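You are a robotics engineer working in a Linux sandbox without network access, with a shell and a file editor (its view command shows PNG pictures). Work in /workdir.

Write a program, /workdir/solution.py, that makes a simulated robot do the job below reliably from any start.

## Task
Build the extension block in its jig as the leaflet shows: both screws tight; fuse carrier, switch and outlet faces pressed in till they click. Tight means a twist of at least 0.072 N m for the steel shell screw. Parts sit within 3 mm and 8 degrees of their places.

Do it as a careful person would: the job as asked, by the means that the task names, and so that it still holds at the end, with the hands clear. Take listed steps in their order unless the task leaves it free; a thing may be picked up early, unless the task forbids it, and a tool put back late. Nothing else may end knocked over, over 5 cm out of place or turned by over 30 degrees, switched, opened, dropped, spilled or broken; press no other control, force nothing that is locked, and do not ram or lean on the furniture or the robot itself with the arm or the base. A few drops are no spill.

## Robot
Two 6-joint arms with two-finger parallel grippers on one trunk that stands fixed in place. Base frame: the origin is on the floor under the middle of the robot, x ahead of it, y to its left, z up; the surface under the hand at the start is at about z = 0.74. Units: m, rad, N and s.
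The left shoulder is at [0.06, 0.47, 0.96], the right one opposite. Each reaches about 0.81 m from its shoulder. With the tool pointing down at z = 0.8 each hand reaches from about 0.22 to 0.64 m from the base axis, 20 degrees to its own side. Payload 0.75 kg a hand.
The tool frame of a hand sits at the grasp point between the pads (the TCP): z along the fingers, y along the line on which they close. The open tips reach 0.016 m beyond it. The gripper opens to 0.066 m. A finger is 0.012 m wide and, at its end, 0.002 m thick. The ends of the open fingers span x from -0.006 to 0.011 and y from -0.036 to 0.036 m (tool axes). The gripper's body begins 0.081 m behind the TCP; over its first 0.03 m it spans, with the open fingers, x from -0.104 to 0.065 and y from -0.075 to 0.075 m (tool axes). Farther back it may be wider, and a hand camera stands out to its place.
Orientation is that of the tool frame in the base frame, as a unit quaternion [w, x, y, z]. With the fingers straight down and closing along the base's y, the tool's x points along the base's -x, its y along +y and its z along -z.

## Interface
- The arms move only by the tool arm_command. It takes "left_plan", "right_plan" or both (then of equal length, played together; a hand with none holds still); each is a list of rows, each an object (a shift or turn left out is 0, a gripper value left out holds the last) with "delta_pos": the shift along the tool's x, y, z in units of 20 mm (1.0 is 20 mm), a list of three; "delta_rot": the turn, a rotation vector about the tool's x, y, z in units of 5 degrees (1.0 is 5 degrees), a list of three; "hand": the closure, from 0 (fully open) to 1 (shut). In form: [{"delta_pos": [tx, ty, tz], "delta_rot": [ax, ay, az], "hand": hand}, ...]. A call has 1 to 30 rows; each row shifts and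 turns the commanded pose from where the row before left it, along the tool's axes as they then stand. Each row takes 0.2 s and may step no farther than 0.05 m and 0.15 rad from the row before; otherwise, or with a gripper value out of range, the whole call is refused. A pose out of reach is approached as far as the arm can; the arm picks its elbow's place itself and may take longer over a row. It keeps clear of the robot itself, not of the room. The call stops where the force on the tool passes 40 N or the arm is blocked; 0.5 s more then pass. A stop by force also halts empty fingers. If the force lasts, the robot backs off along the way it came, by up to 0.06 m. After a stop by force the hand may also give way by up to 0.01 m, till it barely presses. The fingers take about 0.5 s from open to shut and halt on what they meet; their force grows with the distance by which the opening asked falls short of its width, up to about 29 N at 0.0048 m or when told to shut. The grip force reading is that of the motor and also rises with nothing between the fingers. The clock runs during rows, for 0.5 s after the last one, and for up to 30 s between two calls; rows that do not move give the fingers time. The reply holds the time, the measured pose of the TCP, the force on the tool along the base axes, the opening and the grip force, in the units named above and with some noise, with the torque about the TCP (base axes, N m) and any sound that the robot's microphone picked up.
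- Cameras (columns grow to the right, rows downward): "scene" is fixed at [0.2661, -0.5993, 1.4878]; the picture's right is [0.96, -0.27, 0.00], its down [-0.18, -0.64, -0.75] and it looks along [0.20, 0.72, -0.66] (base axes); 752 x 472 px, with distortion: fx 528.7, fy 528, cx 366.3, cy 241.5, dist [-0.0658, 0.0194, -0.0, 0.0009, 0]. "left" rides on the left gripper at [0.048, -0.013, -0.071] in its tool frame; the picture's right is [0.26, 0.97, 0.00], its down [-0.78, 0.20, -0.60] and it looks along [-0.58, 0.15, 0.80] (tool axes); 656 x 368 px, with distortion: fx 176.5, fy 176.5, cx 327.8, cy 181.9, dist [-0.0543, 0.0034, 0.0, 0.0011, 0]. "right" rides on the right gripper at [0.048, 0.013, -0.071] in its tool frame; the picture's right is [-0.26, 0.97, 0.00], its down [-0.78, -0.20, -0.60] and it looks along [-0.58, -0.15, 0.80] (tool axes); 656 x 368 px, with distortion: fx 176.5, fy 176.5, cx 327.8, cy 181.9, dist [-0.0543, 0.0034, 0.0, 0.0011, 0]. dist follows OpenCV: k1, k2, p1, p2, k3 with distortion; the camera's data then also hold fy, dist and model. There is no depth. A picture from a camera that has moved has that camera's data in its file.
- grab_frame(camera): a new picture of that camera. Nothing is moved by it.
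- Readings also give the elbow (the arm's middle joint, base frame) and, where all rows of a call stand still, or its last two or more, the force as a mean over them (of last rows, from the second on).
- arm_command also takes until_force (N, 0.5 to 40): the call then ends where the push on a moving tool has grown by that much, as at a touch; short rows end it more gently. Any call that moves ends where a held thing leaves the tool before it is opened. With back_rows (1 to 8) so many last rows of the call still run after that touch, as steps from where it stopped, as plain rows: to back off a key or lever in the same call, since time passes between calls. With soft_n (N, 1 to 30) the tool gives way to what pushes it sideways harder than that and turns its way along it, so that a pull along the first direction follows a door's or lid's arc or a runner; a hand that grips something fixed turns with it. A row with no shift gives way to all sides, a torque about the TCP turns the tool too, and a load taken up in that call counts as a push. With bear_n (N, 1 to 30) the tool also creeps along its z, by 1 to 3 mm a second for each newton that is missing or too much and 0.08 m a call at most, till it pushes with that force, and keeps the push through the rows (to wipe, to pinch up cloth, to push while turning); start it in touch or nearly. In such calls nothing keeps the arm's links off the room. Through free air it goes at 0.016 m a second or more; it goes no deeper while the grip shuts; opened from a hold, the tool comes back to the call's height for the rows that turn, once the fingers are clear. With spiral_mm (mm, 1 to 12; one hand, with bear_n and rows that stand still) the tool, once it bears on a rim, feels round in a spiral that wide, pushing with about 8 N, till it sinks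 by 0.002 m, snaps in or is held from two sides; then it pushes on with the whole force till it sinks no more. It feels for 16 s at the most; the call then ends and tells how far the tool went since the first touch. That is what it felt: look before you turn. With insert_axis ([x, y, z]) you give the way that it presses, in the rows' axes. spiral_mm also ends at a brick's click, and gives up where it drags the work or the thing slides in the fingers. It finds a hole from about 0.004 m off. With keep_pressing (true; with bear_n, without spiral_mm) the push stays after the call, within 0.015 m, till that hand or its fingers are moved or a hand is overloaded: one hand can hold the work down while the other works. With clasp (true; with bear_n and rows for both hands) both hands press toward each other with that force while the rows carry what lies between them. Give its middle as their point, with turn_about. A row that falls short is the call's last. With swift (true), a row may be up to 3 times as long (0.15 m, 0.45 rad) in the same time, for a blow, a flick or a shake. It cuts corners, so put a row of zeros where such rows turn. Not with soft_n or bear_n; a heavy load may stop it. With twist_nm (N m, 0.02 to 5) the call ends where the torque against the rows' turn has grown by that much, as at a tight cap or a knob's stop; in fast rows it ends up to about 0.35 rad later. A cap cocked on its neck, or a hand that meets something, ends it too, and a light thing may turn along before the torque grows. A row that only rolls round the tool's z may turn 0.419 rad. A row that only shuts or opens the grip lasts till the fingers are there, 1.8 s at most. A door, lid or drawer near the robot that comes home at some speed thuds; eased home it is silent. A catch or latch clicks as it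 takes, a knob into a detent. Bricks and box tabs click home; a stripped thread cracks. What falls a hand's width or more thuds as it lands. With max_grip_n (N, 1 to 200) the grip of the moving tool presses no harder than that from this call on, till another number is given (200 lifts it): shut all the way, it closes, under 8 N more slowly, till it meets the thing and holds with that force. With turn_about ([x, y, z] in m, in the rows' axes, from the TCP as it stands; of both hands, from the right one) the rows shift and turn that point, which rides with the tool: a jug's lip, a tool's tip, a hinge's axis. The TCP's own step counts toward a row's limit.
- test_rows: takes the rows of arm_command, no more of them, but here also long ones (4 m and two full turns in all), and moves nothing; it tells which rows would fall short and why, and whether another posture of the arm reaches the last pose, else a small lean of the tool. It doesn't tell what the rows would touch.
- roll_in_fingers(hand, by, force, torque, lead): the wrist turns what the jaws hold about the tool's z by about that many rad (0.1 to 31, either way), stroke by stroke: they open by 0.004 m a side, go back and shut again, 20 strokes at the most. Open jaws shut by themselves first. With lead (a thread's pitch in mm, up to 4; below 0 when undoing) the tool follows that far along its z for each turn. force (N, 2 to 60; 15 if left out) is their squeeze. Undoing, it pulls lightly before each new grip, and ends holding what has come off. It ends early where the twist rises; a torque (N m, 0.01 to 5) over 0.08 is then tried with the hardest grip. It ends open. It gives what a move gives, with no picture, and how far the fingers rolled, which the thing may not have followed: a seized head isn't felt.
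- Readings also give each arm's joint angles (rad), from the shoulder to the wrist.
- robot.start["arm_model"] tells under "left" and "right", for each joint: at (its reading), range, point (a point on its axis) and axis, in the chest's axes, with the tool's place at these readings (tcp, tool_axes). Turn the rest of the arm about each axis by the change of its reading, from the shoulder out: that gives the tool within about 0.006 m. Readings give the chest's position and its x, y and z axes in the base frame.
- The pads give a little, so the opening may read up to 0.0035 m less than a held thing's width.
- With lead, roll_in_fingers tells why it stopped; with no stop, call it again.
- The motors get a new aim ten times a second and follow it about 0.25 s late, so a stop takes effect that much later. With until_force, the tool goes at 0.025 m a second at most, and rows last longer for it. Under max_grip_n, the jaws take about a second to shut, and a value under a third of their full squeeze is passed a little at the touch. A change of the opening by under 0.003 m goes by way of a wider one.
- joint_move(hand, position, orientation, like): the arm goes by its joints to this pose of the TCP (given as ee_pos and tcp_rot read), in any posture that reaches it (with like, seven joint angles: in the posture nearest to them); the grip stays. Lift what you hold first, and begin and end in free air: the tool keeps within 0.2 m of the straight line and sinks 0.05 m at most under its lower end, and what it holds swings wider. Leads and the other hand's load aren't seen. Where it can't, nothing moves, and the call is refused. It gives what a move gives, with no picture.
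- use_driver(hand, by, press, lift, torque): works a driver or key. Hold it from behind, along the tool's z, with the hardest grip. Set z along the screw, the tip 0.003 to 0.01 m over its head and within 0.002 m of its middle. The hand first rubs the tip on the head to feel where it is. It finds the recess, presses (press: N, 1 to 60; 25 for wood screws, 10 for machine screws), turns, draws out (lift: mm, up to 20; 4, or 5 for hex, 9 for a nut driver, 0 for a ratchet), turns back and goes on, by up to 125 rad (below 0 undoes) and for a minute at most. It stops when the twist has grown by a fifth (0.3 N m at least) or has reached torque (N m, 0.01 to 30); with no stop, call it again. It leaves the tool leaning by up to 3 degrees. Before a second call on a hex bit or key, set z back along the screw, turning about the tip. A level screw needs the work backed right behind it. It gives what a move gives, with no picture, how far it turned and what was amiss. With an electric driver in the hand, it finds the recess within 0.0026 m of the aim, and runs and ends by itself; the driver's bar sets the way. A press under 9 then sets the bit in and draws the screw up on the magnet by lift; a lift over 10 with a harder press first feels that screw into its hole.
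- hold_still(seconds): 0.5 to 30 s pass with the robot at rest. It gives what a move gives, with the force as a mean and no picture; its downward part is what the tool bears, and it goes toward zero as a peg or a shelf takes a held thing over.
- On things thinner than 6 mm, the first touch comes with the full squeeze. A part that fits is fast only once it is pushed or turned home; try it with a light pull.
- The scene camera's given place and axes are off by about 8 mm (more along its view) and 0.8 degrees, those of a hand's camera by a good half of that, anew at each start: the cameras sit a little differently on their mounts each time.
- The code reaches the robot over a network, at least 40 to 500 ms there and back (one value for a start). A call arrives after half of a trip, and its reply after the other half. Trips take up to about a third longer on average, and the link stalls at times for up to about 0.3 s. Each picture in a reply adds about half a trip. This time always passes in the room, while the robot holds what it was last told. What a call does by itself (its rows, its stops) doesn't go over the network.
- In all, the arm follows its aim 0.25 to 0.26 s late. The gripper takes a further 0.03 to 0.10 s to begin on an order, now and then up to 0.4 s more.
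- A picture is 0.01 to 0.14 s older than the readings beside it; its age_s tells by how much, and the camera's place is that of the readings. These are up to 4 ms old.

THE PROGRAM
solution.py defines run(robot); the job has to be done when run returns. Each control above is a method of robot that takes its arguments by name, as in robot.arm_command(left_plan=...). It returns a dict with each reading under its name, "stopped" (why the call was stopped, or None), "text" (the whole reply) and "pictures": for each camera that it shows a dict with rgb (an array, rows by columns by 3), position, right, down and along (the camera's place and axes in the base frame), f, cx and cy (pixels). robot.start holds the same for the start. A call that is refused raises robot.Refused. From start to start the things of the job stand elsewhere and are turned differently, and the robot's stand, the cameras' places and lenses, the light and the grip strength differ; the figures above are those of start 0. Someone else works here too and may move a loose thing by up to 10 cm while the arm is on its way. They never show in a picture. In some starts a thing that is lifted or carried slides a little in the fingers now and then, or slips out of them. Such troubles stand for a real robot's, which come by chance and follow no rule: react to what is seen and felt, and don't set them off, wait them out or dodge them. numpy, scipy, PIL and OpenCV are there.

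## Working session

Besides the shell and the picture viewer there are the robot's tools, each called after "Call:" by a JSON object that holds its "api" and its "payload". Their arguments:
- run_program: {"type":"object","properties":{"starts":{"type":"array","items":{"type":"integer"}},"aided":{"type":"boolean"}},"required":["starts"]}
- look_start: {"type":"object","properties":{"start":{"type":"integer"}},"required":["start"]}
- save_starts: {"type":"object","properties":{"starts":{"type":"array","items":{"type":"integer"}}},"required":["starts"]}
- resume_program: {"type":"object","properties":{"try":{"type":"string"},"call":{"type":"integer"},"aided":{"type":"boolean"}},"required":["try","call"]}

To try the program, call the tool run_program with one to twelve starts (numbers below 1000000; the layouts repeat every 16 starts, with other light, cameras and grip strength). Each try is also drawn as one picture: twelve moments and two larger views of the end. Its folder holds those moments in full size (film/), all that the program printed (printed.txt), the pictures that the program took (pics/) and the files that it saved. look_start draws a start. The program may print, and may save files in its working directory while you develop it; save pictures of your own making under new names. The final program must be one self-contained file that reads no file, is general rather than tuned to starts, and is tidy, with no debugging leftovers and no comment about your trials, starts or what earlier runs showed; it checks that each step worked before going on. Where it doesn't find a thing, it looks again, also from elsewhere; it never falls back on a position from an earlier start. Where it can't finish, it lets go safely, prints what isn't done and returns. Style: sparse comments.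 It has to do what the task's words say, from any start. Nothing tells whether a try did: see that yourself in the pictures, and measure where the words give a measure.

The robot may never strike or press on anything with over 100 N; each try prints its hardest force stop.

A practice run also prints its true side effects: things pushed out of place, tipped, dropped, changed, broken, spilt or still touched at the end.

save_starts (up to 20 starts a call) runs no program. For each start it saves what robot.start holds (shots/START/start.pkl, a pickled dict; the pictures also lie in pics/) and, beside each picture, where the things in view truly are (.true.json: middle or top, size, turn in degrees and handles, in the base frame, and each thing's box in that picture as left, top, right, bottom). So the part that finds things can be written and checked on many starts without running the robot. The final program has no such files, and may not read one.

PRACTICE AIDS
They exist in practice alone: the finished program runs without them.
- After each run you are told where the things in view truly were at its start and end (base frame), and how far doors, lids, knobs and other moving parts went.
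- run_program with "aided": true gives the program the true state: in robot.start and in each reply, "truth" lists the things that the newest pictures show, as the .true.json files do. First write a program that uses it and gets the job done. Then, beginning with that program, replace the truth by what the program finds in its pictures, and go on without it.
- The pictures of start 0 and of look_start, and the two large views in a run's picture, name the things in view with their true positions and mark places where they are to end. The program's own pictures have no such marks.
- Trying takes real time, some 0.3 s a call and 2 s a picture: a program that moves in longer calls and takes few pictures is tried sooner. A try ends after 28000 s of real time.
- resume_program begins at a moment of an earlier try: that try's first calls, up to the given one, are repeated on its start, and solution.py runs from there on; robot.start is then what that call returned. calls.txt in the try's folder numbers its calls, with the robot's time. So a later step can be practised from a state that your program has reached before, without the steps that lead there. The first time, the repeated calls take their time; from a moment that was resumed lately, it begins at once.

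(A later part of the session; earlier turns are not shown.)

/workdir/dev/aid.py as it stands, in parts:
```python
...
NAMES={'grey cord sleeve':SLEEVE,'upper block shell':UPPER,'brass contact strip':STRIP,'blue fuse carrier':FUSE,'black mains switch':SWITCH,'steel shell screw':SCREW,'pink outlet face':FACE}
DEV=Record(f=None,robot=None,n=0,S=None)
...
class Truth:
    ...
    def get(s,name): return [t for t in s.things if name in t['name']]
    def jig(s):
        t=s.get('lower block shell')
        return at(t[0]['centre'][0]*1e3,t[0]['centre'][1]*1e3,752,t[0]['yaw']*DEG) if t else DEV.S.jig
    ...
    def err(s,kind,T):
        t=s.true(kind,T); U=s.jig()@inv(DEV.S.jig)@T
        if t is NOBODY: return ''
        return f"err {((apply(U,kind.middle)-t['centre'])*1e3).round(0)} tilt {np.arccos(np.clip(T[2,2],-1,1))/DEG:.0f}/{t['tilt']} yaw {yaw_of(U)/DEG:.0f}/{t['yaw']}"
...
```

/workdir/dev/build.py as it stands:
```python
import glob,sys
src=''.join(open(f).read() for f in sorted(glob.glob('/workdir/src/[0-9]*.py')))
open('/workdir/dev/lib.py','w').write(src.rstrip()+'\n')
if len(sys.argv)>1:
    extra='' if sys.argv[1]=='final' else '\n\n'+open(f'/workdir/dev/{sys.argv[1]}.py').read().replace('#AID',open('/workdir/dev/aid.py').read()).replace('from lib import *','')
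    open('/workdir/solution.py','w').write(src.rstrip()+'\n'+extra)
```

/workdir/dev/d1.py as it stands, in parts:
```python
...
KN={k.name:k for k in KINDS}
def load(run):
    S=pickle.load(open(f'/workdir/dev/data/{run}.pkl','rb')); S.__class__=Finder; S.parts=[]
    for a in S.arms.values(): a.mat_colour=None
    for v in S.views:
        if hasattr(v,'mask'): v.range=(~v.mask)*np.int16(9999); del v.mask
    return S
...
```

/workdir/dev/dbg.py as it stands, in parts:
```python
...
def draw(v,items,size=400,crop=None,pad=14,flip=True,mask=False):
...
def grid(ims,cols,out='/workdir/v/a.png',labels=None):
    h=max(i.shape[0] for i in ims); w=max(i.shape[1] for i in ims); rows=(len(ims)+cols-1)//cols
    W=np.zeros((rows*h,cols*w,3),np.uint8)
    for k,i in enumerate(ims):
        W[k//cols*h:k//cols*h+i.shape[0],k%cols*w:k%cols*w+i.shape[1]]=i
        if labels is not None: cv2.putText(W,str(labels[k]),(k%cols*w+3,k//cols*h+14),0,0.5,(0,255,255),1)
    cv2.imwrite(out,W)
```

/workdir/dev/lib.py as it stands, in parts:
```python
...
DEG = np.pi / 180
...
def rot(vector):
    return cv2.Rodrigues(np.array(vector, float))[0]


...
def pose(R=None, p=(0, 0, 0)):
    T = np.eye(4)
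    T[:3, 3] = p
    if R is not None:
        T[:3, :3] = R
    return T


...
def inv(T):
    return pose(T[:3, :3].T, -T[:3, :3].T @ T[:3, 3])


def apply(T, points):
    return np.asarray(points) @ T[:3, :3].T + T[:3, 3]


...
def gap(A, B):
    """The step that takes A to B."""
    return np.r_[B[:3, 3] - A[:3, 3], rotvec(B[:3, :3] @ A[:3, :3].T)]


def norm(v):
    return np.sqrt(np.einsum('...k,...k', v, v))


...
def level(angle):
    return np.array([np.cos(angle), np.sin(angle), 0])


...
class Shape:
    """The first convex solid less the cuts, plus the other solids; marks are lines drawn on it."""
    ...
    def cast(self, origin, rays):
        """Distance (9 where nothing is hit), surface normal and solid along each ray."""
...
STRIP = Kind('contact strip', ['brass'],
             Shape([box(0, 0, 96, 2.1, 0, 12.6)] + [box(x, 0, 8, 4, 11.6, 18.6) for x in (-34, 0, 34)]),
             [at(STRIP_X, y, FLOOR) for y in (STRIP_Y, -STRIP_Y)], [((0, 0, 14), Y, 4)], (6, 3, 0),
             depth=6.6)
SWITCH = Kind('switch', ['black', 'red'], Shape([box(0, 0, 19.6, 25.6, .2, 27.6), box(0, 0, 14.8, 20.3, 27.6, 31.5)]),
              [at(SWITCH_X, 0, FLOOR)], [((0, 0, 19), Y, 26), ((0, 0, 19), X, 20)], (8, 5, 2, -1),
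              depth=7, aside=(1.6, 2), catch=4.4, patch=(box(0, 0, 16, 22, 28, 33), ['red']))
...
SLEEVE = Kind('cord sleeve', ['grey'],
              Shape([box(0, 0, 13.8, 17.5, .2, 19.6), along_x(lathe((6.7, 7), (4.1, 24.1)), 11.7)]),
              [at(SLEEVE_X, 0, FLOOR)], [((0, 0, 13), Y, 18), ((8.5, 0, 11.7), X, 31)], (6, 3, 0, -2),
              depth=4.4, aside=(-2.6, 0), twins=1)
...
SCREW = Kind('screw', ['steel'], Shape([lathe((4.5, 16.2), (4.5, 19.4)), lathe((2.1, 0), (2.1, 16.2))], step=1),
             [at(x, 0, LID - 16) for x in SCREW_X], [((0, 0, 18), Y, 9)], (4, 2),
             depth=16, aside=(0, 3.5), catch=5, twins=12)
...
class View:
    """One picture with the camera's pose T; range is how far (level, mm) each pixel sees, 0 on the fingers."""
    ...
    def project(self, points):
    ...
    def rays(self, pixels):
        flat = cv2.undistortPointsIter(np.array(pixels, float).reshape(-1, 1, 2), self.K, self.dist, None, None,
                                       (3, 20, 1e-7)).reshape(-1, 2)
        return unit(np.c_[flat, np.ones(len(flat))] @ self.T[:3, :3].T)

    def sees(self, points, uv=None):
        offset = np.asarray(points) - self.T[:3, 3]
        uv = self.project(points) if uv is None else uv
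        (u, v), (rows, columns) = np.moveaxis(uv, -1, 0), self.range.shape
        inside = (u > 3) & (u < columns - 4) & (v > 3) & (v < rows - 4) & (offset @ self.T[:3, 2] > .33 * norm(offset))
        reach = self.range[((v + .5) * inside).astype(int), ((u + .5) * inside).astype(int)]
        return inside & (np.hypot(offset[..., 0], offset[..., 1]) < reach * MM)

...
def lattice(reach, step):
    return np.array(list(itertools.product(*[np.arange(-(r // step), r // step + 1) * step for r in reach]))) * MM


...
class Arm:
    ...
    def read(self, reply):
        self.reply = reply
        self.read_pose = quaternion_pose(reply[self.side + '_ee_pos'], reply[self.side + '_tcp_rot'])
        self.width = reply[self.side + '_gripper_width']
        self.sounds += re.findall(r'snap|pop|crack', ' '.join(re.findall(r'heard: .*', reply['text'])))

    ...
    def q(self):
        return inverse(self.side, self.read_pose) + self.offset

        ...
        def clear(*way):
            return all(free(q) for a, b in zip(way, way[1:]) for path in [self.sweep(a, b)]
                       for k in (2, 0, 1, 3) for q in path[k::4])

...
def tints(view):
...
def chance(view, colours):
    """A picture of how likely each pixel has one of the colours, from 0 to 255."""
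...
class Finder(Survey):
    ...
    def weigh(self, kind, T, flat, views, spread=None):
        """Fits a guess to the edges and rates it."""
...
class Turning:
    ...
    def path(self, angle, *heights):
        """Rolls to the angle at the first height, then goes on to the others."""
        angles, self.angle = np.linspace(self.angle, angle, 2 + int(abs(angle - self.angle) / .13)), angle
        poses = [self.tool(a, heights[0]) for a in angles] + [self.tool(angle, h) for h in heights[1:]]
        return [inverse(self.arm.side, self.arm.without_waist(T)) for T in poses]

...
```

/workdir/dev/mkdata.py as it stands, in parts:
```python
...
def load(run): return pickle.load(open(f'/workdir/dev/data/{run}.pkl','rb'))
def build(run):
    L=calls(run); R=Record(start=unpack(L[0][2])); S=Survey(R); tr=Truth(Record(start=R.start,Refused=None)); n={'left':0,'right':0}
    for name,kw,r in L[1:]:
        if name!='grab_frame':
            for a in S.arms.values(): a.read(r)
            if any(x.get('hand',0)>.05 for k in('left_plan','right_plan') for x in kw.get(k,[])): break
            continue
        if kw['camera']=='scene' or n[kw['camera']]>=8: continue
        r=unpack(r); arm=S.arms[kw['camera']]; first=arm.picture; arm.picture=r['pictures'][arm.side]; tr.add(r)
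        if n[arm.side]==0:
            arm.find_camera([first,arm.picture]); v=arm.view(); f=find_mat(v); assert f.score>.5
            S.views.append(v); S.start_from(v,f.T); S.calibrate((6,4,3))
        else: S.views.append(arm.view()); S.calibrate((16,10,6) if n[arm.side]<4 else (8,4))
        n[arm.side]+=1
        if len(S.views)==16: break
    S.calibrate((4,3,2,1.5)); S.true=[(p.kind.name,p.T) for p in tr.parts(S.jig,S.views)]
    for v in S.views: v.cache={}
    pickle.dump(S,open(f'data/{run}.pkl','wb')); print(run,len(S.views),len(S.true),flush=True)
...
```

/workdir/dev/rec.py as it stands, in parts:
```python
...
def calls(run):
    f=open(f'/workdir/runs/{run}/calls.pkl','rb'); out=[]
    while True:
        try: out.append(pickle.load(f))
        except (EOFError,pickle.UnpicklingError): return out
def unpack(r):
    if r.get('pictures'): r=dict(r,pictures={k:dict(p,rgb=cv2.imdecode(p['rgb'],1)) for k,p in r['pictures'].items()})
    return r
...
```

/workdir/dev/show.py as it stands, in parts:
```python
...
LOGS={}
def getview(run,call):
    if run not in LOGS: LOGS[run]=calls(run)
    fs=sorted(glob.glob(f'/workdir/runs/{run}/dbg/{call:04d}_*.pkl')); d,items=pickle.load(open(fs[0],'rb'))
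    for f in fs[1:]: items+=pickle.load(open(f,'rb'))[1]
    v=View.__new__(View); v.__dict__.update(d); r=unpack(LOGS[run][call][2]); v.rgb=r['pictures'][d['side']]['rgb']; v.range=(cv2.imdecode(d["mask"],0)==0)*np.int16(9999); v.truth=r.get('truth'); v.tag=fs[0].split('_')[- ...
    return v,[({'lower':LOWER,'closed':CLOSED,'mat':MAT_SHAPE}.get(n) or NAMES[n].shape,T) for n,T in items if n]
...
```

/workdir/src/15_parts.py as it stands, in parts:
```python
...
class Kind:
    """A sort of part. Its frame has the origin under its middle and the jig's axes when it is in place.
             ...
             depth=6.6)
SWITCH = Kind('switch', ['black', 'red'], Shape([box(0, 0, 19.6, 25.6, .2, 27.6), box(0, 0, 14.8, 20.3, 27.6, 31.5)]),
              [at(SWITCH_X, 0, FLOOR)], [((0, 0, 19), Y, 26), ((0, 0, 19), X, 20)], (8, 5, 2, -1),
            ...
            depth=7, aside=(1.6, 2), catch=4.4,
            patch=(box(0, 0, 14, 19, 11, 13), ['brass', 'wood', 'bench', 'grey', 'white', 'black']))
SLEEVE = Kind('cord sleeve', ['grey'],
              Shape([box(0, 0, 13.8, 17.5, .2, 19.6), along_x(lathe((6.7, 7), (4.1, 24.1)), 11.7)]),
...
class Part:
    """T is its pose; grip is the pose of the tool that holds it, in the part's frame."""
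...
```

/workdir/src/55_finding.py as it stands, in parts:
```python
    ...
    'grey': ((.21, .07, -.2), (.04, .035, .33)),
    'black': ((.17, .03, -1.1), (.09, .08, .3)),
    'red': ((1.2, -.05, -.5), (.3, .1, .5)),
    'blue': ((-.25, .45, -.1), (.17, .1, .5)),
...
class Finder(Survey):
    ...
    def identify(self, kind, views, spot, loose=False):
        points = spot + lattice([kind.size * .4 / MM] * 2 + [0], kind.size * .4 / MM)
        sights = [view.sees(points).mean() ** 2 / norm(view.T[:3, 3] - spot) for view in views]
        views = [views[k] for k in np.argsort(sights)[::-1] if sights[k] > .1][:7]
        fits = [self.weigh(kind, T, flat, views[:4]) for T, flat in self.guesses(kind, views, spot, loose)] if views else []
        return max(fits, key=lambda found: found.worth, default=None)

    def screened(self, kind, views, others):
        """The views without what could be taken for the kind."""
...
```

```bash
cd /workdir/dev; python3 build.py; python3 - <<'E'
s=open('mkdata.py').read()
s=s.replace("S.true=[(p.kind.name,p.T) for p in tr.parts(S.jig,S.views)]","S.true=true_parts(tr,S)")
s=s.replace("def build(run):","""def true_parts(s,S):
    G=S.jig@inv(s.jig()); out=[]; S.__class__=Finder
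    for t in s.things:
        if t['name'] in NAMES:
            k=NAMES[t['name']]; c=apply(G,t['centre']); R=G[:3,:3]@rot(Z*t['yaw']*DEG)
            if t['tilt']<3: T=pose(R,c-R@k.middle)
            else:
                Rs=[rot(level(a*DEG)*t['tilt']*DEG)@R for a in range(0,360,15)] if t['tilt']<70 else [rot(Z*a*DEG)@rot(ax*t['tilt']*DEG) for a in range(0,360,15) for ax in ([Y] if k is SCREW else [X,Y,-X] if k is SLEEVE else [X,Y])]
                vs=sorted([v for v in S.views if v.sees(c)],key=lambda v:norm(v.T[:3,3]-c))[:5]
                T=max([S.weigh(k,pose(Q,c-Q@k.middle),False,vs,(1,1,1,6,6,6)) for Q in Rs],key=lambda f:f.worth).T
            out.append((k.name,T))
    S.__class__=Survey
    return out
def build(run):""").replace("r=unpack(r); arm","r=unpack(r); DEV.S=S; arm")
open('mkdata.py','w').write(s)
E
(python3 mkdata.py 011_start6 011_start8 011_start12 011_start2 & python3 mkdata.py 011_start13 011_start15 011_start5; wait) 2>&1 | tail; time (python3 d1.py $(ls data | grep pkl | sed 's/.pkl//' | awk 'NR%2') > o1.txt & python3 d1.py $(ls data | grep pkl | sed 's/.pkl//' | awk 'NR%2==0') > o2.txt; wait); cat o1.txt o2.txt | sort -t't' -k3 -n | sed 's/_start/_/; s/ [0-9]*s / /' | python3 -c "
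import sys,re
for l in sys.stdin:
    h,r=l.strip().split(' ',1); print(h,'; '.join(p for p in r.split('; ') if '!!' in p or 'MISS' in p or any(float(x)<.9 for x in re.findall(r' (\d\.\d\d)',p.split('|')[0]))))"
```

```text
011_start13 16 11
011_start6 16 11
011_start15 16 11
011_start8 16 11
011_start5 16 11
011_start12 16 11
011_start2 16 11
7_0 face 1.10 0.84!!(7mm 180d s0.29 c0.75 [-298, 112, -6]) 0.73!!(7mm 25d s0.23 c0.69 [-277, -119, 7]) |0.72; swit 0.71!!(4mm 90d s0.19 c0.38 [286, 31, 1]) |0.69; slee 0.87 |0.27; scre 0.99 0.60!!(488mm 79d s0.34 c0.38 [-311, -159, -11]) |0.53
8_0 face 1.03 0.96 0.95!!(2mm 10d s0.42 c0.74 [-280, -122, 1]); carr 1.01!!(0mm 180d s0.39 c0.87 [-12, -58, 15]); swit 0.53!!(4mm 114d s0.18 c0.44 [288, 39, -2]) |0.53; stri 0.98 0.81!!(1mm 180d s0.36 c0.61 [-205, 0, 10]) |0.38; scre 0.95 0.68!!(499mm 81d s0.36 c0.41 [-311, 73, -9]) |0.66
8_1 scre 0.94 0.75 |0.58
9_1 scre 0.87 0.80 |0.63
0_2 stri 0.99 0.84!!(4mm 0d s0.33 c0.65 [-209, 1, 9]) |0.28; scre 0.68 0.64!!(333mm 81d s0.32 c0.40 [-311, 76, -9]) |0.61
1_2 stri 0.89 0.89 |0.27; slee 0.87 |0.42; scre 0.76!!(187mm 64d s0.37 c0.55 [91, -129, 6]) 0.65!!(2mm 19d s0.34 c0.41 [-91, -174, -4]) |0.63
7_2 stri 0.91 0.85 |0.29; slee 0.89 |0.32; scre 0.69 0.51!!(326mm 81d s0.23 c0.34 [-311, 68, -9]) |0.50
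8_2 stri 0.99 0.77!!(8mm 0d s0.32 c0.55 [-197, 0, 10]) |0.72; scre 0.67 0.60!!(222mm 81d s0.27 c0.42 [-310, -153, -9]) |0.53
7_3 carr 1.11!!(1mm 176d s0.51 c0.83 [61, -186, -7]); swit 0.76!!(4mm 179d s0.33 c0.56 [285, 65, -2]) |0.17; stri 1.08 0.83!!(1mm 180d s0.37 c0.63 [-205, 1, 9]) |0.31; scre 1.03 0.68!!(535mm 81d s0.34 c0.43 [-310, -41, -9]) |0.66
8_3 swit 0.83 |0.71; stri 0.84!!(10mm 9d s0.38 c0.63 [-195, 40, 10]) 0.84!!(1mm 180d s0.36 c0.65 [-205, -1, 8]) |0.29; scre 0.86 0.72!!(550mm 81d s0.41 c0.39 [-310, 22, -9]) |0.59
9_3 swit 0.87 |0.60; scre 0.92 0.83 |0.67
0_4 carr 0.86!!(4mm 91d s0.34 c0.73 [287, 32, 2]) |0.68; scre 1.03 0.78 |0.62
0_5 scre 0.77 0.70!!(297mm 82d s0.34 c0.46 [-310, -134, -8]) |0.69
1_5 scre 0.84 0.72 |0.59
8_5 scre 0.70!!(297mm 81d s0.34 c0.45 [-310, -133, -9]) 0.70!!(366mm 82d s0.34 c0.45 [-310, 41, -9]) |0.67
9_5 scre 0.74 0.73!!(376mm 82d s0.34 c0.50 [-310, 57, -9]) |0.71
1_6 swit 0.77!!(4mm 87d s0.29 c0.44 [267, -209, -2]) |0.49; scre 1.02 0.70!!(194mm 82d s0.35 c0.44 [-310, -151, -9]) |0.67
7_7 scre 1.03 0.70!!(480mm 88d s0.34 c0.51 [-310, -161, -11]) |0.67
1_8 swit 0.67!!(1mm 177d s0.37 c0.43 [164, -201, -2]) |0.56; scre 1.00 0.70 |0.63
7_9 stri 1.07 1.05!!(3mm 0d s0.54 c0.64 [-202, 40, 10]); scre 1.01 0.67!!(490mm 81d s0.42 c0.30 [-310, 40, -9]) |0.66
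8_9 scre 1.06 0.79!!(491mm 81d s0.42 c0.47 [-309, 67, -8]) |0.73
8_10 face 1.14 0.91 0.90!!(5mm 15d s0.42 c0.66 [-287, -120, 3]) |0.65
9_10 face 1.17 0.99!!(3mm 10d s0.49 c0.69 [-287, -120, 2]) 0.86!!(1mm 13d s0.41 c0.60 [-147, 85, 5]) |0.62
7_11 stri 1.17 0.80!!(7mm 90d s0.37 c0.56 [-204, 45, 4]) |0.38; shel 0.88 |0.19; slee 0.89 |0.34
8_11 scre 1.03 0.83 |0.75
1_12 swit 0.52!!(4mm 100d s0.22 c0.34 [283, -7, -2]) |0.49; slee 0.86 |0.20; scre 0.74 0.63!!(588mm 81d s0.37 c0.32 [-307, -152, -8]) |0.61
1_13 carr 1.09!!(0mm 179d s0.45 c0.88 [229, -186, -6]); stri 1.07 0.77!!(8mm 5d s0.41 c0.50 [-197, 1, 10]) |0.28; scre 0.83!!(2mm 10d s0.41 c0.58 [122, -206, -4]) 0.59!!(129mm 81d s0.22 c0.47 [248, -183, -8]) |0.58
0_14 carr 1.11!!(1mm 180d s0.49 c0.88 [152, -129, 15])
1_15 scre 1.10 0.67!!(525mm 81d s0.32 c0.44 [-310, -148, -8]) |0.57
real	4m12.709s
user	7m46.802s
sys	0m8.872s
```

```bash
cd /workdir/dev; cat > cl.py <<'E'
"close views of a true part from recorded runs -> list of views with the arm's calibration of that moment"
from show import *
def near(run,name,limit=.3):
    L=calls(run); out=[]
    for f in sorted(glob.glob(f'/workdir/runs/{run}/dbg/*_look.pkl')):
        call=int(os.path.basename(f)[:4]); d,items=pickle.load(open(f,'rb')); r=L[call][2]
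        for t in r.get('truth') or []:
            if name in t['name'] and not d.get('held'):
                out.append((call,t,d))
    return out
E
python3 - <<'E'
import sys; sys.path.insert(0,'.')
from cl import *
ims=[];lab=[]
for run in ['011_start6','011_start8','011_start12']:
    c=[]
    for call,t,d in near(run,'switch'):
        v=View.__new__(View); v.__dict__.update(d); v.range=(cv2.imdecode(d["mask"],0)==0)*np.int16(9999)
        p=np.array(t['centre'])
        if v.sees(p): c.append((norm(v.T[:3,3]-p),call,t))
    c.sort(key=lambda e:e[0]); print(run,len(c),c[0][2])
    for dist,call,t in c[:12:3]:
        v,_=getview(run,call); u=v.project(np.array(t['centre'])); r=int(176*.04/dist)
        crop=[max(0,int(u[0]-r)),max(0,int(u[1]-r)),int(u[0]+r),int(u[1]+r)]
        im=v.rgb[crop[1]:crop[3],crop[0]:crop[2],::-1]; ims.append(cv2.resize((255*(im/255)**.7).astype(np.uint8),(300,300),interpolation=cv2.INTER_CUBIC)); lab.append(f'{run[9:]} {call} {dist*1e3:.0f}')
grid(ims,4,labels=lab)
E
```

```text
011_start6 49 {'name': 'black mains switch', 'centre': [0.34, -0.218, 0.753], 'size': [0.02, 0.026, 0.032], 'yaw': -72.0, 'tilt': 90, 'foot_top_z': [0.74, 0.766]}
011_start8 72 {'name': 'black mains switch', 'centre': [0.348, -0.119, 0.75], 'size': [0.02, 0.026, 0.032], 'yaw': 102.0, 'tilt': 90, 'foot_top_z': [0.74, 0.76]}
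011_start12 53 {'name': 'black mains switch', 'centre': [0.54, -0.241, 0.75], 'size': [0.02, 0.026, 0.032], 'yaw': -10.0, 'tilt': 90, 'foot_top_z': [0.74, 0.76]}
```

View /workdir/v/a.png

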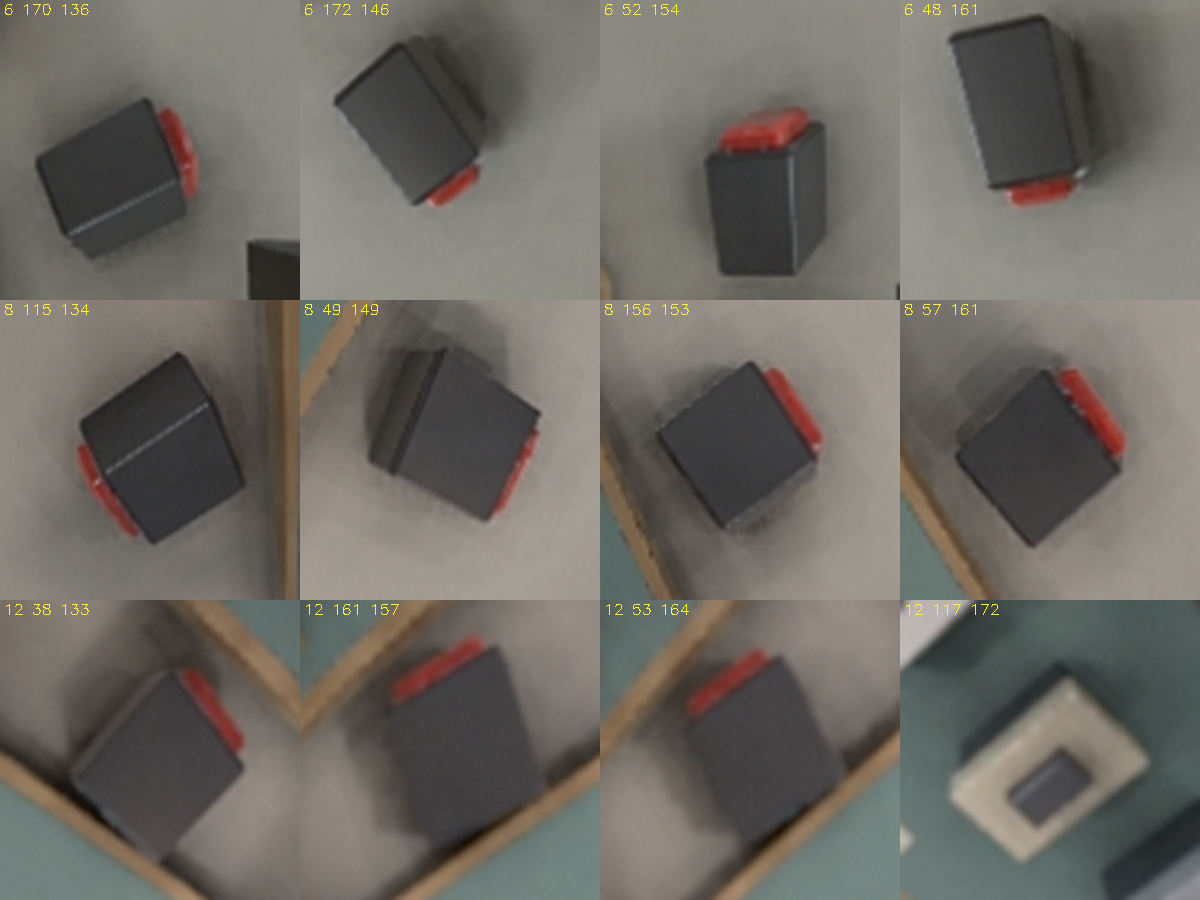

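```bash
cd /workdir/dev; cat > mkclose.py <<'E'
"data/close.pkl: (run,kind name,T,jig,home,others,[calls]) for parts still at their first place, with the close looks that show them"
from show import *
from d1 import load,KN
out=[]
for run in ['011_start2','011_start5','011_start6','011_start8','011_start12','011_start13','011_start15']:
    S=load(run); L=calls(run); first=json.load(open(f'data/truth{run[9:]}.json')); looks=[]
    for f in sorted(glob.glob(f'/workdir/runs/{run}/dbg/*_look.pkl')):
        call=int(os.path.basename(f)[:4]); d,_=pickle.load(open(f,'rb'))
        if not looks: J=d['jig']
        if d.get('held') or norm(gap(d['jig'],J))>1e-4: continue
        v=View.__new__(View); v.__dict__.update(d); v.range=(cv2.imdecode(d["mask"],0)==0)*np.int16(9999); looks.append((call,v))
    true=[(n,J@inv(S.jig)@T) for n,T in S.true]
    for n,T in true:
        c=apply(T,KN[n].middle); good=[]
        for call,v in looks:
            t=[t for t in L[call][2]['truth'] if NAMES.get(t['name']) is KN[n] and norm(t['centre']-c)<.014 and any(norm(np.subtract(o['centre'],t['centre']))<.0021 for o in first)]
            if t and v.sees(c+lattice((12,12,0),12)).all() and norm(v.T[:3,3]-c)<.21+.3*KN[n].size: good.append(call)
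        if len(good)>=3 and KN[n] is not STRIP: out.append((run,n,T,J,[(m,U) for m,U in true if U is not T],good)); print(run[9:],n.split()[-1][:4],round(np.arccos(min(1,T[2,2]))/DEG),len(good),end=' | ')
    LOGS.clear()
pickle.dump(out,open('data/close.set','wb'))
E
python3 mkclose.py; cat > cs.py <<'E'
from show import *
from d1 import KN,err
SET=pickle.load(open('data/close.set','rb'))
def views(run,cs):
    if run not in LOGS: LOGS.clear()
    vs=[getview(run,c)[0] for c in cs]
    for v in vs: v.arm=Record(mat_colour=MATS.get((run,v.side))); v.cache={}
    return vs
MATS={}
def mats(run):
    from d1 import load
    S=load(run)
    for v in S.views: tints(v); MATS[run,v.arm.side]=v.arm.mat_colour
E
python3 - <<'E'
from cs import *
print()
last=None
for run,n,T,J,others,cs in SET:
    k=KN[n]
    if k not in(SWITCH,SLEEVE,SCREW): continue
    if run!=last: mats(run); last=run
    I=[];O=[]
    for v in views(run,cs[:6]):
        t=tints(v); u=v.project(apply(T,k.middle)); r=int(176*k.size*.65/norm(v.T[:3,3]-T[:3,3])); px=np.mgrid[-r:r+1,-r:r+1].reshape(2,-1).T+u.round(); px=px[(px>0).all(1)&(px<[655,367]).all(1)].astype(int); px=px[v.range[px[:,1],px[:,0]]>0]
        o=apply(inv(T),v.T[:3,3]); d,_,sol=k.shape.cast(o,v.rays(px)@T[:3,:3]); m=np.zeros(v.range.shape,np.uint8); m[px[:,1],px[:,0]]=(sol==0); a=np.zeros_like(m); a[px[:,1],px[:,0]]=sol>=0; e=cv2.erode(m,np.ones((3,3)))>0; ring=(cv2.dilate(a,np.ones((11,11)))>0)&(cv2.dilate(a,np.ones((5,5)))==0)&(v.range>0)
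        I.append(t[e]); O.append(t[ring])
    I,O=np.vstack(I),np.vstack(O); q=lambda A:' '.join('%.2f/%.2f/%.2f'%tuple(np.percentile(A[:,i],[10,50,90])) for i in range(3))
    print(run[9:],n[-6:],round(np.arccos(min(1,T[2,2]))/DEG),'IN',q(I),' OUT',q(O))
E
```

```text
2 slee 0 24 | 2 shel 0 51 | 2 carr 0 12 | 2 swit 0 11 | 2 scre 0 34 | 2 scre 0 3 | 2 face 0 20 | 2 face 0 5 | 2 face 0 38 | 5 slee 0 5 | 5 shel 0 37 | 5 carr 0 16 | 5 scre 0 30 | 5 scre 0 34 | 5 face 0 4 | 5 face 0 19 | 6 slee 0 6 | 6 shel 0 26 | 6 carr 0 5 | 6 swit 91 16 | 6 scre 0 7 | 6 scre 0 12 | 6 face 25 23 | 6 face 0 29 | 6 face 0 11 | 8 slee 0 7 | 8 shel 0 27 | 8 carr 0 16 | 8 swit 89 22 | 8 scre 0 4 | 8 scre 0 4 | 8 face 0 7 | 8 face 0 3 | 8 face 0 3 | 12 slee 0 7 | 12 shel 0 11 | 12 carr 0 6 | 12 swit 91 23 | 12 scre 0 12 | 12 scre 0 12 | 12 face 30 4 | 13 slee 0 4 | 13 shel 0 39 | 13 carr 90 5 | 13 scre 0 9 | 13 face 0 6 | 13 face 22 18 | 13 face 0 39 | 15 shel 0 18 | 15 carr 0 5 | 15 swit 0 7 | 15 scre 0 4 | 15 face 0 21 | 15 face 0 3 | 
2 sleeve 0 IN 0.20/0.21/0.23 0.04/0.08/0.10 -0.05/0.13/0.40  OUT 0.25/0.26/0.27 -0.05/-0.02/-0.01 -0.16/0.22/0.47
2 switch 0 IN 0.06/0.17/0.55 -0.03/0.02/0.05 -1.18/-0.85/-0.48  OUT -0.02/0.11/0.31 -0.07/-0.03/0.00 -0.65/-0.20/0.38
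2 screw 0 IN 0.20/0.24/0.27 -0.01/0.02/0.06 -0.18/0.15/0.74  OUT 0.06/0.26/0.41 -0.22/-0.02/0.00 -0.07/0.28/0.63
2 screw 0 IN 0.23/0.25/0.29 -0.06/-0.01/0.03 -0.36/0.00/0.29  OUT 0.18/0.28/0.41 -0.22/-0.05/-0.03 -0.47/-0.08/0.16
5 sleeve 0 IN 0.16/0.22/0.23 0.04/0.06/0.11 -0.15/-0.08/0.12  OUT -0.02/0.02/0.29 -0.07/-0.01/0.01 -0.58/-0.23/0.02
5 screw 0 IN 0.20/0.24/0.28 -0.02/0.02/0.06 -0.24/0.16/0.47  OUT 0.25/0.26/0.27 -0.03/-0.02/-0.01 -0.06/0.42/0.69
5 screw 0 IN 0.21/0.25/0.28 -0.03/0.02/0.07 -0.10/0.15/0.46  OUT 0.25/0.26/0.37 -0.18/-0.02/-0.01 -0.39/0.14/0.54
6 sleeve 0 IN 0.19/0.23/0.25 0.01/0.04/0.07 -0.88/-0.13/0.05  OUT 0.24/0.27/0.32 -0.11/-0.05/-0.00 -1.22/-0.40/-0.03
6 switch 91 IN 0.20/0.23/0.27 -0.00/0.06/0.09 -0.75/-0.59/-0.40  OUT 0.23/0.25/0.26 -0.03/-0.01/0.01 -0.15/0.18/0.38
6 screw 0 IN 0.19/0.23/0.31 -0.06/0.02/0.06 -0.36/0.06/0.57  OUT -0.02/0.01/0.41 -0.25/-0.00/0.02 -0.40/-0.09/0.07
6 screw 0 IN 0.16/0.19/0.23 0.02/0.06/0.11 -0.04/0.41/0.79  OUT 0.19/0.22/0.24 -0.01/0.01/0.04 0.21/0.53/0.65
8 sleeve 0 IN 0.15/0.20/0.23 0.06/0.08/0.10 -0.48/0.05/0.16  OUT -0.01/0.01/0.03 -0.01/0.00/0.02 -0.46/-0.17/0.02
8 switch 89 IN 0.20/0.22/0.26 0.02/0.07/0.10 -0.79/-0.67/-0.52  OUT 0.23/0.25/0.27 -0.04/-0.02/0.00 -0.43/0.04/0.36
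8 screw 0 IN 0.19/0.22/0.27 -0.02/0.04/0.07 -0.35/-0.02/0.27  OUT 0.01/0.26/0.42 -0.24/-0.03/-0.00 -0.50/-0.15/0.16
8 screw 0 IN 0.19/0.22/0.26 -0.01/0.04/0.07 -0.34/-0.05/0.21  OUT -0.02/0.00/0.32 -0.14/-0.00/0.02 -0.40/-0.24/-0.09
12 sleeve 0 IN 0.16/0.21/0.23 0.05/0.07/0.08 -0.85/-0.16/0.14  OUT -0.00/0.26/0.28 -0.08/-0.03/0.01 -0.58/0.02/0.33
12 switch 91 IN 0.22/0.25/0.28 0.02/0.06/0.08 -0.84/-0.72/-0.57  OUT 0.26/0.29/0.45 -0.28/-0.05/-0.02 -0.89/-0.30/0.06
12 screw 0 IN 0.20/0.26/0.30 -0.02/0.03/0.06 -0.26/0.00/0.40  OUT 0.12/0.28/0.42 -0.23/-0.04/-0.02 -0.55/-0.22/0.05
12 screw 0 IN 0.17/0.21/0.25 0.01/0.04/0.07 -0.28/-0.05/0.31  OUT -0.02/0.00/0.22 -0.08/-0.00/0.01 -0.44/-0.24/-0.08
13 sleeve 0 IN 0.20/0.23/0.46 -0.31/0.06/0.08 -0.88/-0.17/0.10  OUT -0.00/0.02/0.46 -0.29/-0.00/0.02 -0.80/-0.37/-0.10
13 screw 0 IN 0.21/0.26/0.29 -0.02/0.00/0.06 -0.30/0.01/0.58  OUT 0.23/0.25/0.27 -0.03/-0.02/0.01 0.18/0.40/0.52
15 switch 0 IN 0.04/0.20/0.29 -0.02/0.02/0.06 -1.52/-1.15/-0.73  OUT -0.02/0.01/0.38 -0.27/-0.00/0.02 -0.89/-0.21/0.08
15 screw 0 IN 0.17/0.24/0.28 -0.02/0.02/0.05 -0.52/-0.21/0.07  OUT -0.03/-0.01/0.01 -0.03/-0.00/0.01 -0.54/-0.12/-0.04
```

```bash
cd /workdir; python3 - <<'E'
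p='src/55_finding.py'; s=open(p).read()
s=s.replace("    'black': ((.17, .03, -1.1), (.09, .08, .3)),\n","    'slate': ((.23, .06, -.65), (.035, .03, .17)),\n    'black': ((.17, .03, -1.1), (.09, .08, .3)),\n")
open(p,'w').write(s)
p='src/15_parts.py'; s=open(p).read()
s=s.replace("SWITCH = Kind('switch', ['black', 'red'], Shape(","SWITCH = Kind('switch', ['black', 'slate', 'red'],\n              Shape(").replace("Kind('cord sleeve', ['grey'],","Kind('cord sleeve', ['grey', 'slate'],").replace("'grey', 'white', 'black']","'grey', 'slate', 'white', 'black']")
open(p,'w').write(s)
E
cd dev; python3 build.py; cat > c2.py <<'E'
from cs import *
only=sys.argv[1:]; last=None; rng=np.random.default_rng(1)
for run,n,T,J,others,cs in SET:
    k=KN[n]
    if not any(o in n for o in only): continue
    if run!=last: mats(run); last=run
    F=Finder.__new__(Finder); F.jig=F.home=J; c=apply(T,k.middle); vs=sorted(views(run,cs),key=lambda v:norm(v.T[:3,3]-c))[:12]; out=[]
    for i in range(0,len(vs)-2,3):
        f=F.identify(k,F.screened(k,vs[i:i+3],[Part(KN[m],U) for m,U in others]),c+rng.normal(size=3)*.002)
        if not f: out.append('none'); continue
        e=err(k,f.T,T); out.append(f'{f.worth:.2f}(s{f.score:.2f} c{f.colour:.2f})'+(f'!!{e[0]:.0f}mm,{e[1]:.0f}d' if e[0]>2.5 or e[1]>8 else ''))
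    print(run[9:],n[-6:],round(np.arccos(min(1,T[2,2]))/DEG),*out,flush=True)
E
python3 c2.py switch sleeve carrier > o1.txt & python3 c2.py screw > o2.txt; wait; cat o1.txt o2.txt
```

```text
2 sleeve 0 0.94(s0.35 c0.76) 0.86(s0.28 c0.74) 0.91(s0.33 c0.76) 0.81(s0.24 c0.73)
2 arrier 0 1.11(s0.45 c0.87) 1.07(s0.43 c0.85) 1.11(s0.43 c0.83) 1.12(s0.46 c0.86)
2 switch 0 1.23(s0.47 c0.72) 1.25(s0.53 c0.75) 1.25(s0.47 c0.72)
5 sleeve 0 1.07(s0.45 c0.80)
5 arrier 0 0.76(s0.21 c0.72)!!6mm,1d 1.12(s0.41 c0.89) 0.73(s0.17 c0.73)!!2mm,25d 1.11(s0.48 c0.88)
6 sleeve 0 0.96(s0.40 c0.72) 0.95(s0.44 c0.64)
6 arrier 0 1.27(s0.59 c0.90)
6 switch 91 0.69(s0.22 c0.41)!!4mm,87d 0.81(s0.19 c0.56) 0.84(s0.26 c0.52)!!3mm,87d 1.29(s0.55 c0.62)
8 sleeve 0 1.10(s0.46 c0.83) 0.95(s0.42 c0.73)!!0mm,180d
8 arrier 0 1.17(s0.49 c0.90) 1.17(s0.49 c0.90) 0.77(s0.22 c0.70)!!2mm,26d 1.03(s0.40 c0.84)!!1mm,90d
8 switch 89 1.17(s0.48 c0.57) 0.89(s0.32 c0.53) 1.08(s0.45 c0.50) 1.19(s0.49 c0.57)
12 sleeve 0 0.74(s0.24 c0.66)!!1mm,90d 0.94(s0.39 c0.71)
12 arrier 0 0.99(s0.30 c0.80) 1.22(s0.41 c0.82)
12 switch 91 0.53(s0.10 c0.46)!!13mm,46d 0.70(s0.13 c0.50)!!13mm,16d 0.50(s0.12 c0.48)!!12mm,91d 0.49(s0.17 c0.46)!!1mm,178d
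13 sleeve 0 1.03(s0.40 c0.81)
13 arrier 90 1.08(s0.43 c0.89)!!1mm,179d
15 arrier 0 1.15(s0.46 c0.90)
15 switch 0 1.33(s0.48 c0.73) 1.40(s0.57 c0.74)
2 screw 0 0.68(s0.31 c0.50)!!1mm,16d 0.68(s0.31 c0.44) 0.73(s0.36 c0.44) 0.60(s0.28 c0.43)
2 screw 0 0.57(s0.35 c0.28)!!3mm,24d
5 screw 0 0.80(s0.39 c0.55) 0.83(s0.39 c0.55) 0.84(s0.39 c0.56) 0.86(s0.44 c0.52)
5 screw 0 0.58(s0.29 c0.33)!!3mm,0d 0.75(s0.42 c0.38) 0.68(s0.35 c0.39) 0.85(s0.46 c0.47)
6 screw 0 1.04(s0.53 c0.69) 1.05(s0.51 c0.69)
6 screw 0 0.88(s0.49 c0.47) 0.75(s0.40 c0.44)!!7mm,82d 0.81(s0.43 c0.45) 0.78(s0.41 c0.44)
8 screw 0 0.84(s0.48 c0.43)
8 screw 0 1.10(s0.52 c0.73)
12 screw 0 0.60(s0.36 c0.31)!!4mm,33d 0.81(s0.48 c0.43)!!3mm,21d 0.83(s0.50 c0.44)!!5mm,33d 0.74(s0.42 c0.42)!!4mm,19d
12 screw 0 0.90(s0.33 c0.73) 0.95(s0.39 c0.72) 1.00(s0.50 c0.69) 0.91(s0.39 c0.71)
13 screw 0 0.85(s0.37 c0.60) 0.78(s0.35 c0.53) 0.67(s0.32 c0.42)
15 screw 0 1.06(s0.47 c0.75)
```

```bash
cd /workdir/dev; cat > c3.py <<'E'
from cs import *
# args: start,name,index,triple
ims=[];lab=[]
for a in sys.argv[1:]:
    st,name,idx,i=a.split(','); run,n,T,J,others,cs=[e for e in SET if e[0][9:]==st and name in e[1]][int(idx)]; k=KN[n]; mats(run); i=int(i)*3
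    F=Finder.__new__(Finder); F.jig=F.home=J; c=apply(T,k.middle); vs=sorted(views(run,cs),key=lambda v:norm(v.T[:3,3]-c))[i:i+3]
    sv=F.screened(k,vs,[Part(KN[m],U) for m,U in others]); f=F.identify(k,sv,c); g=F.weigh(k,T,True,sv); print(a,f.worth,err(k,f.T,T),'true',g.worth,g.score,g.colour,err(k,g.T,T))
    for v in sv:
        u=v.project(c); r=int(176*(k.size*.6+.005)/norm(v.T[:3,3]-c)); crop=[max(0,int(u[0]-r)),max(0,int(u[1]-r)),int(u[0]+r),int(u[1]+r)]
        w=copy.copy(v); w.rgb=np.dstack([chance(v,k.colours)]*3); w.rgb[v.range<300]=(0,0,90)
        ims+=[draw(v,[(k.shape,T)],220,crop,flip=False),draw(w,[],220,crop,flip=False)]; lab+=[a,'']
grid(ims,6,labels=lab)
E
python3 c3.py 12,switch,0,0 6,switch,0,0 13,carrier,0,0 12,screw,0,0 2,screw,0,0 5,screw,1,0
```

```text
12,switch,0,0 0.6067410398773828 (np.float64(11.825699492493225), np.float64(23.555188582518095)) true 1.0106362881791275 0.40715871772511675 0.41091305553213336 (np.float64(1.1680365381108195), np.float64(0.529262976379768))
6,switch,0,0 0.6462716264305195 (np.float64(2.2546417433591173), np.float64(33.097041514613124)) true 0.9764696757681642 0.39184524779780555 0.4446892638653693 (np.float64(2.331752097030867), np.float64(0.9143808849149293))
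13,carrier,0,0 1.0555849432492563 (np.float64(0.9271835281869141), np.float64(1.1524051620444855)) true 1.0668086792166365 0.43332613162248323 0.879250077299533 (np.float64(0.9123284853187681), np.float64(0.8520573010386226))
12,screw,0,0 0.46840700268761604 (np.float64(6.407430850369799), np.float64(46.825008914328635)) true 0.6537728645528489 0.3810087838911652 0.303948686659548 (np.float64(0.8976614778806035), np.float64(0.06899752169963337))
2,screw,0,0 0.7232843153110888 (np.float64(0.9644840929807116), np.float64(0.013144005501897578)) true 0.7101809926465703 0.2946838348673522 0.5078530825417401 (np.float64(0.9996566366905659), np.float64(0.019013766931163103))
5,screw,1,0 0.6090837526616018 (np.float64(2.5064913798258357), np.float64(12.062066269763799)) true 0.6267564975556389 0.3385930490925449 0.3259477835187057 (np.float64(1.177252600156118), np.float64(0.03903151292088035))
```

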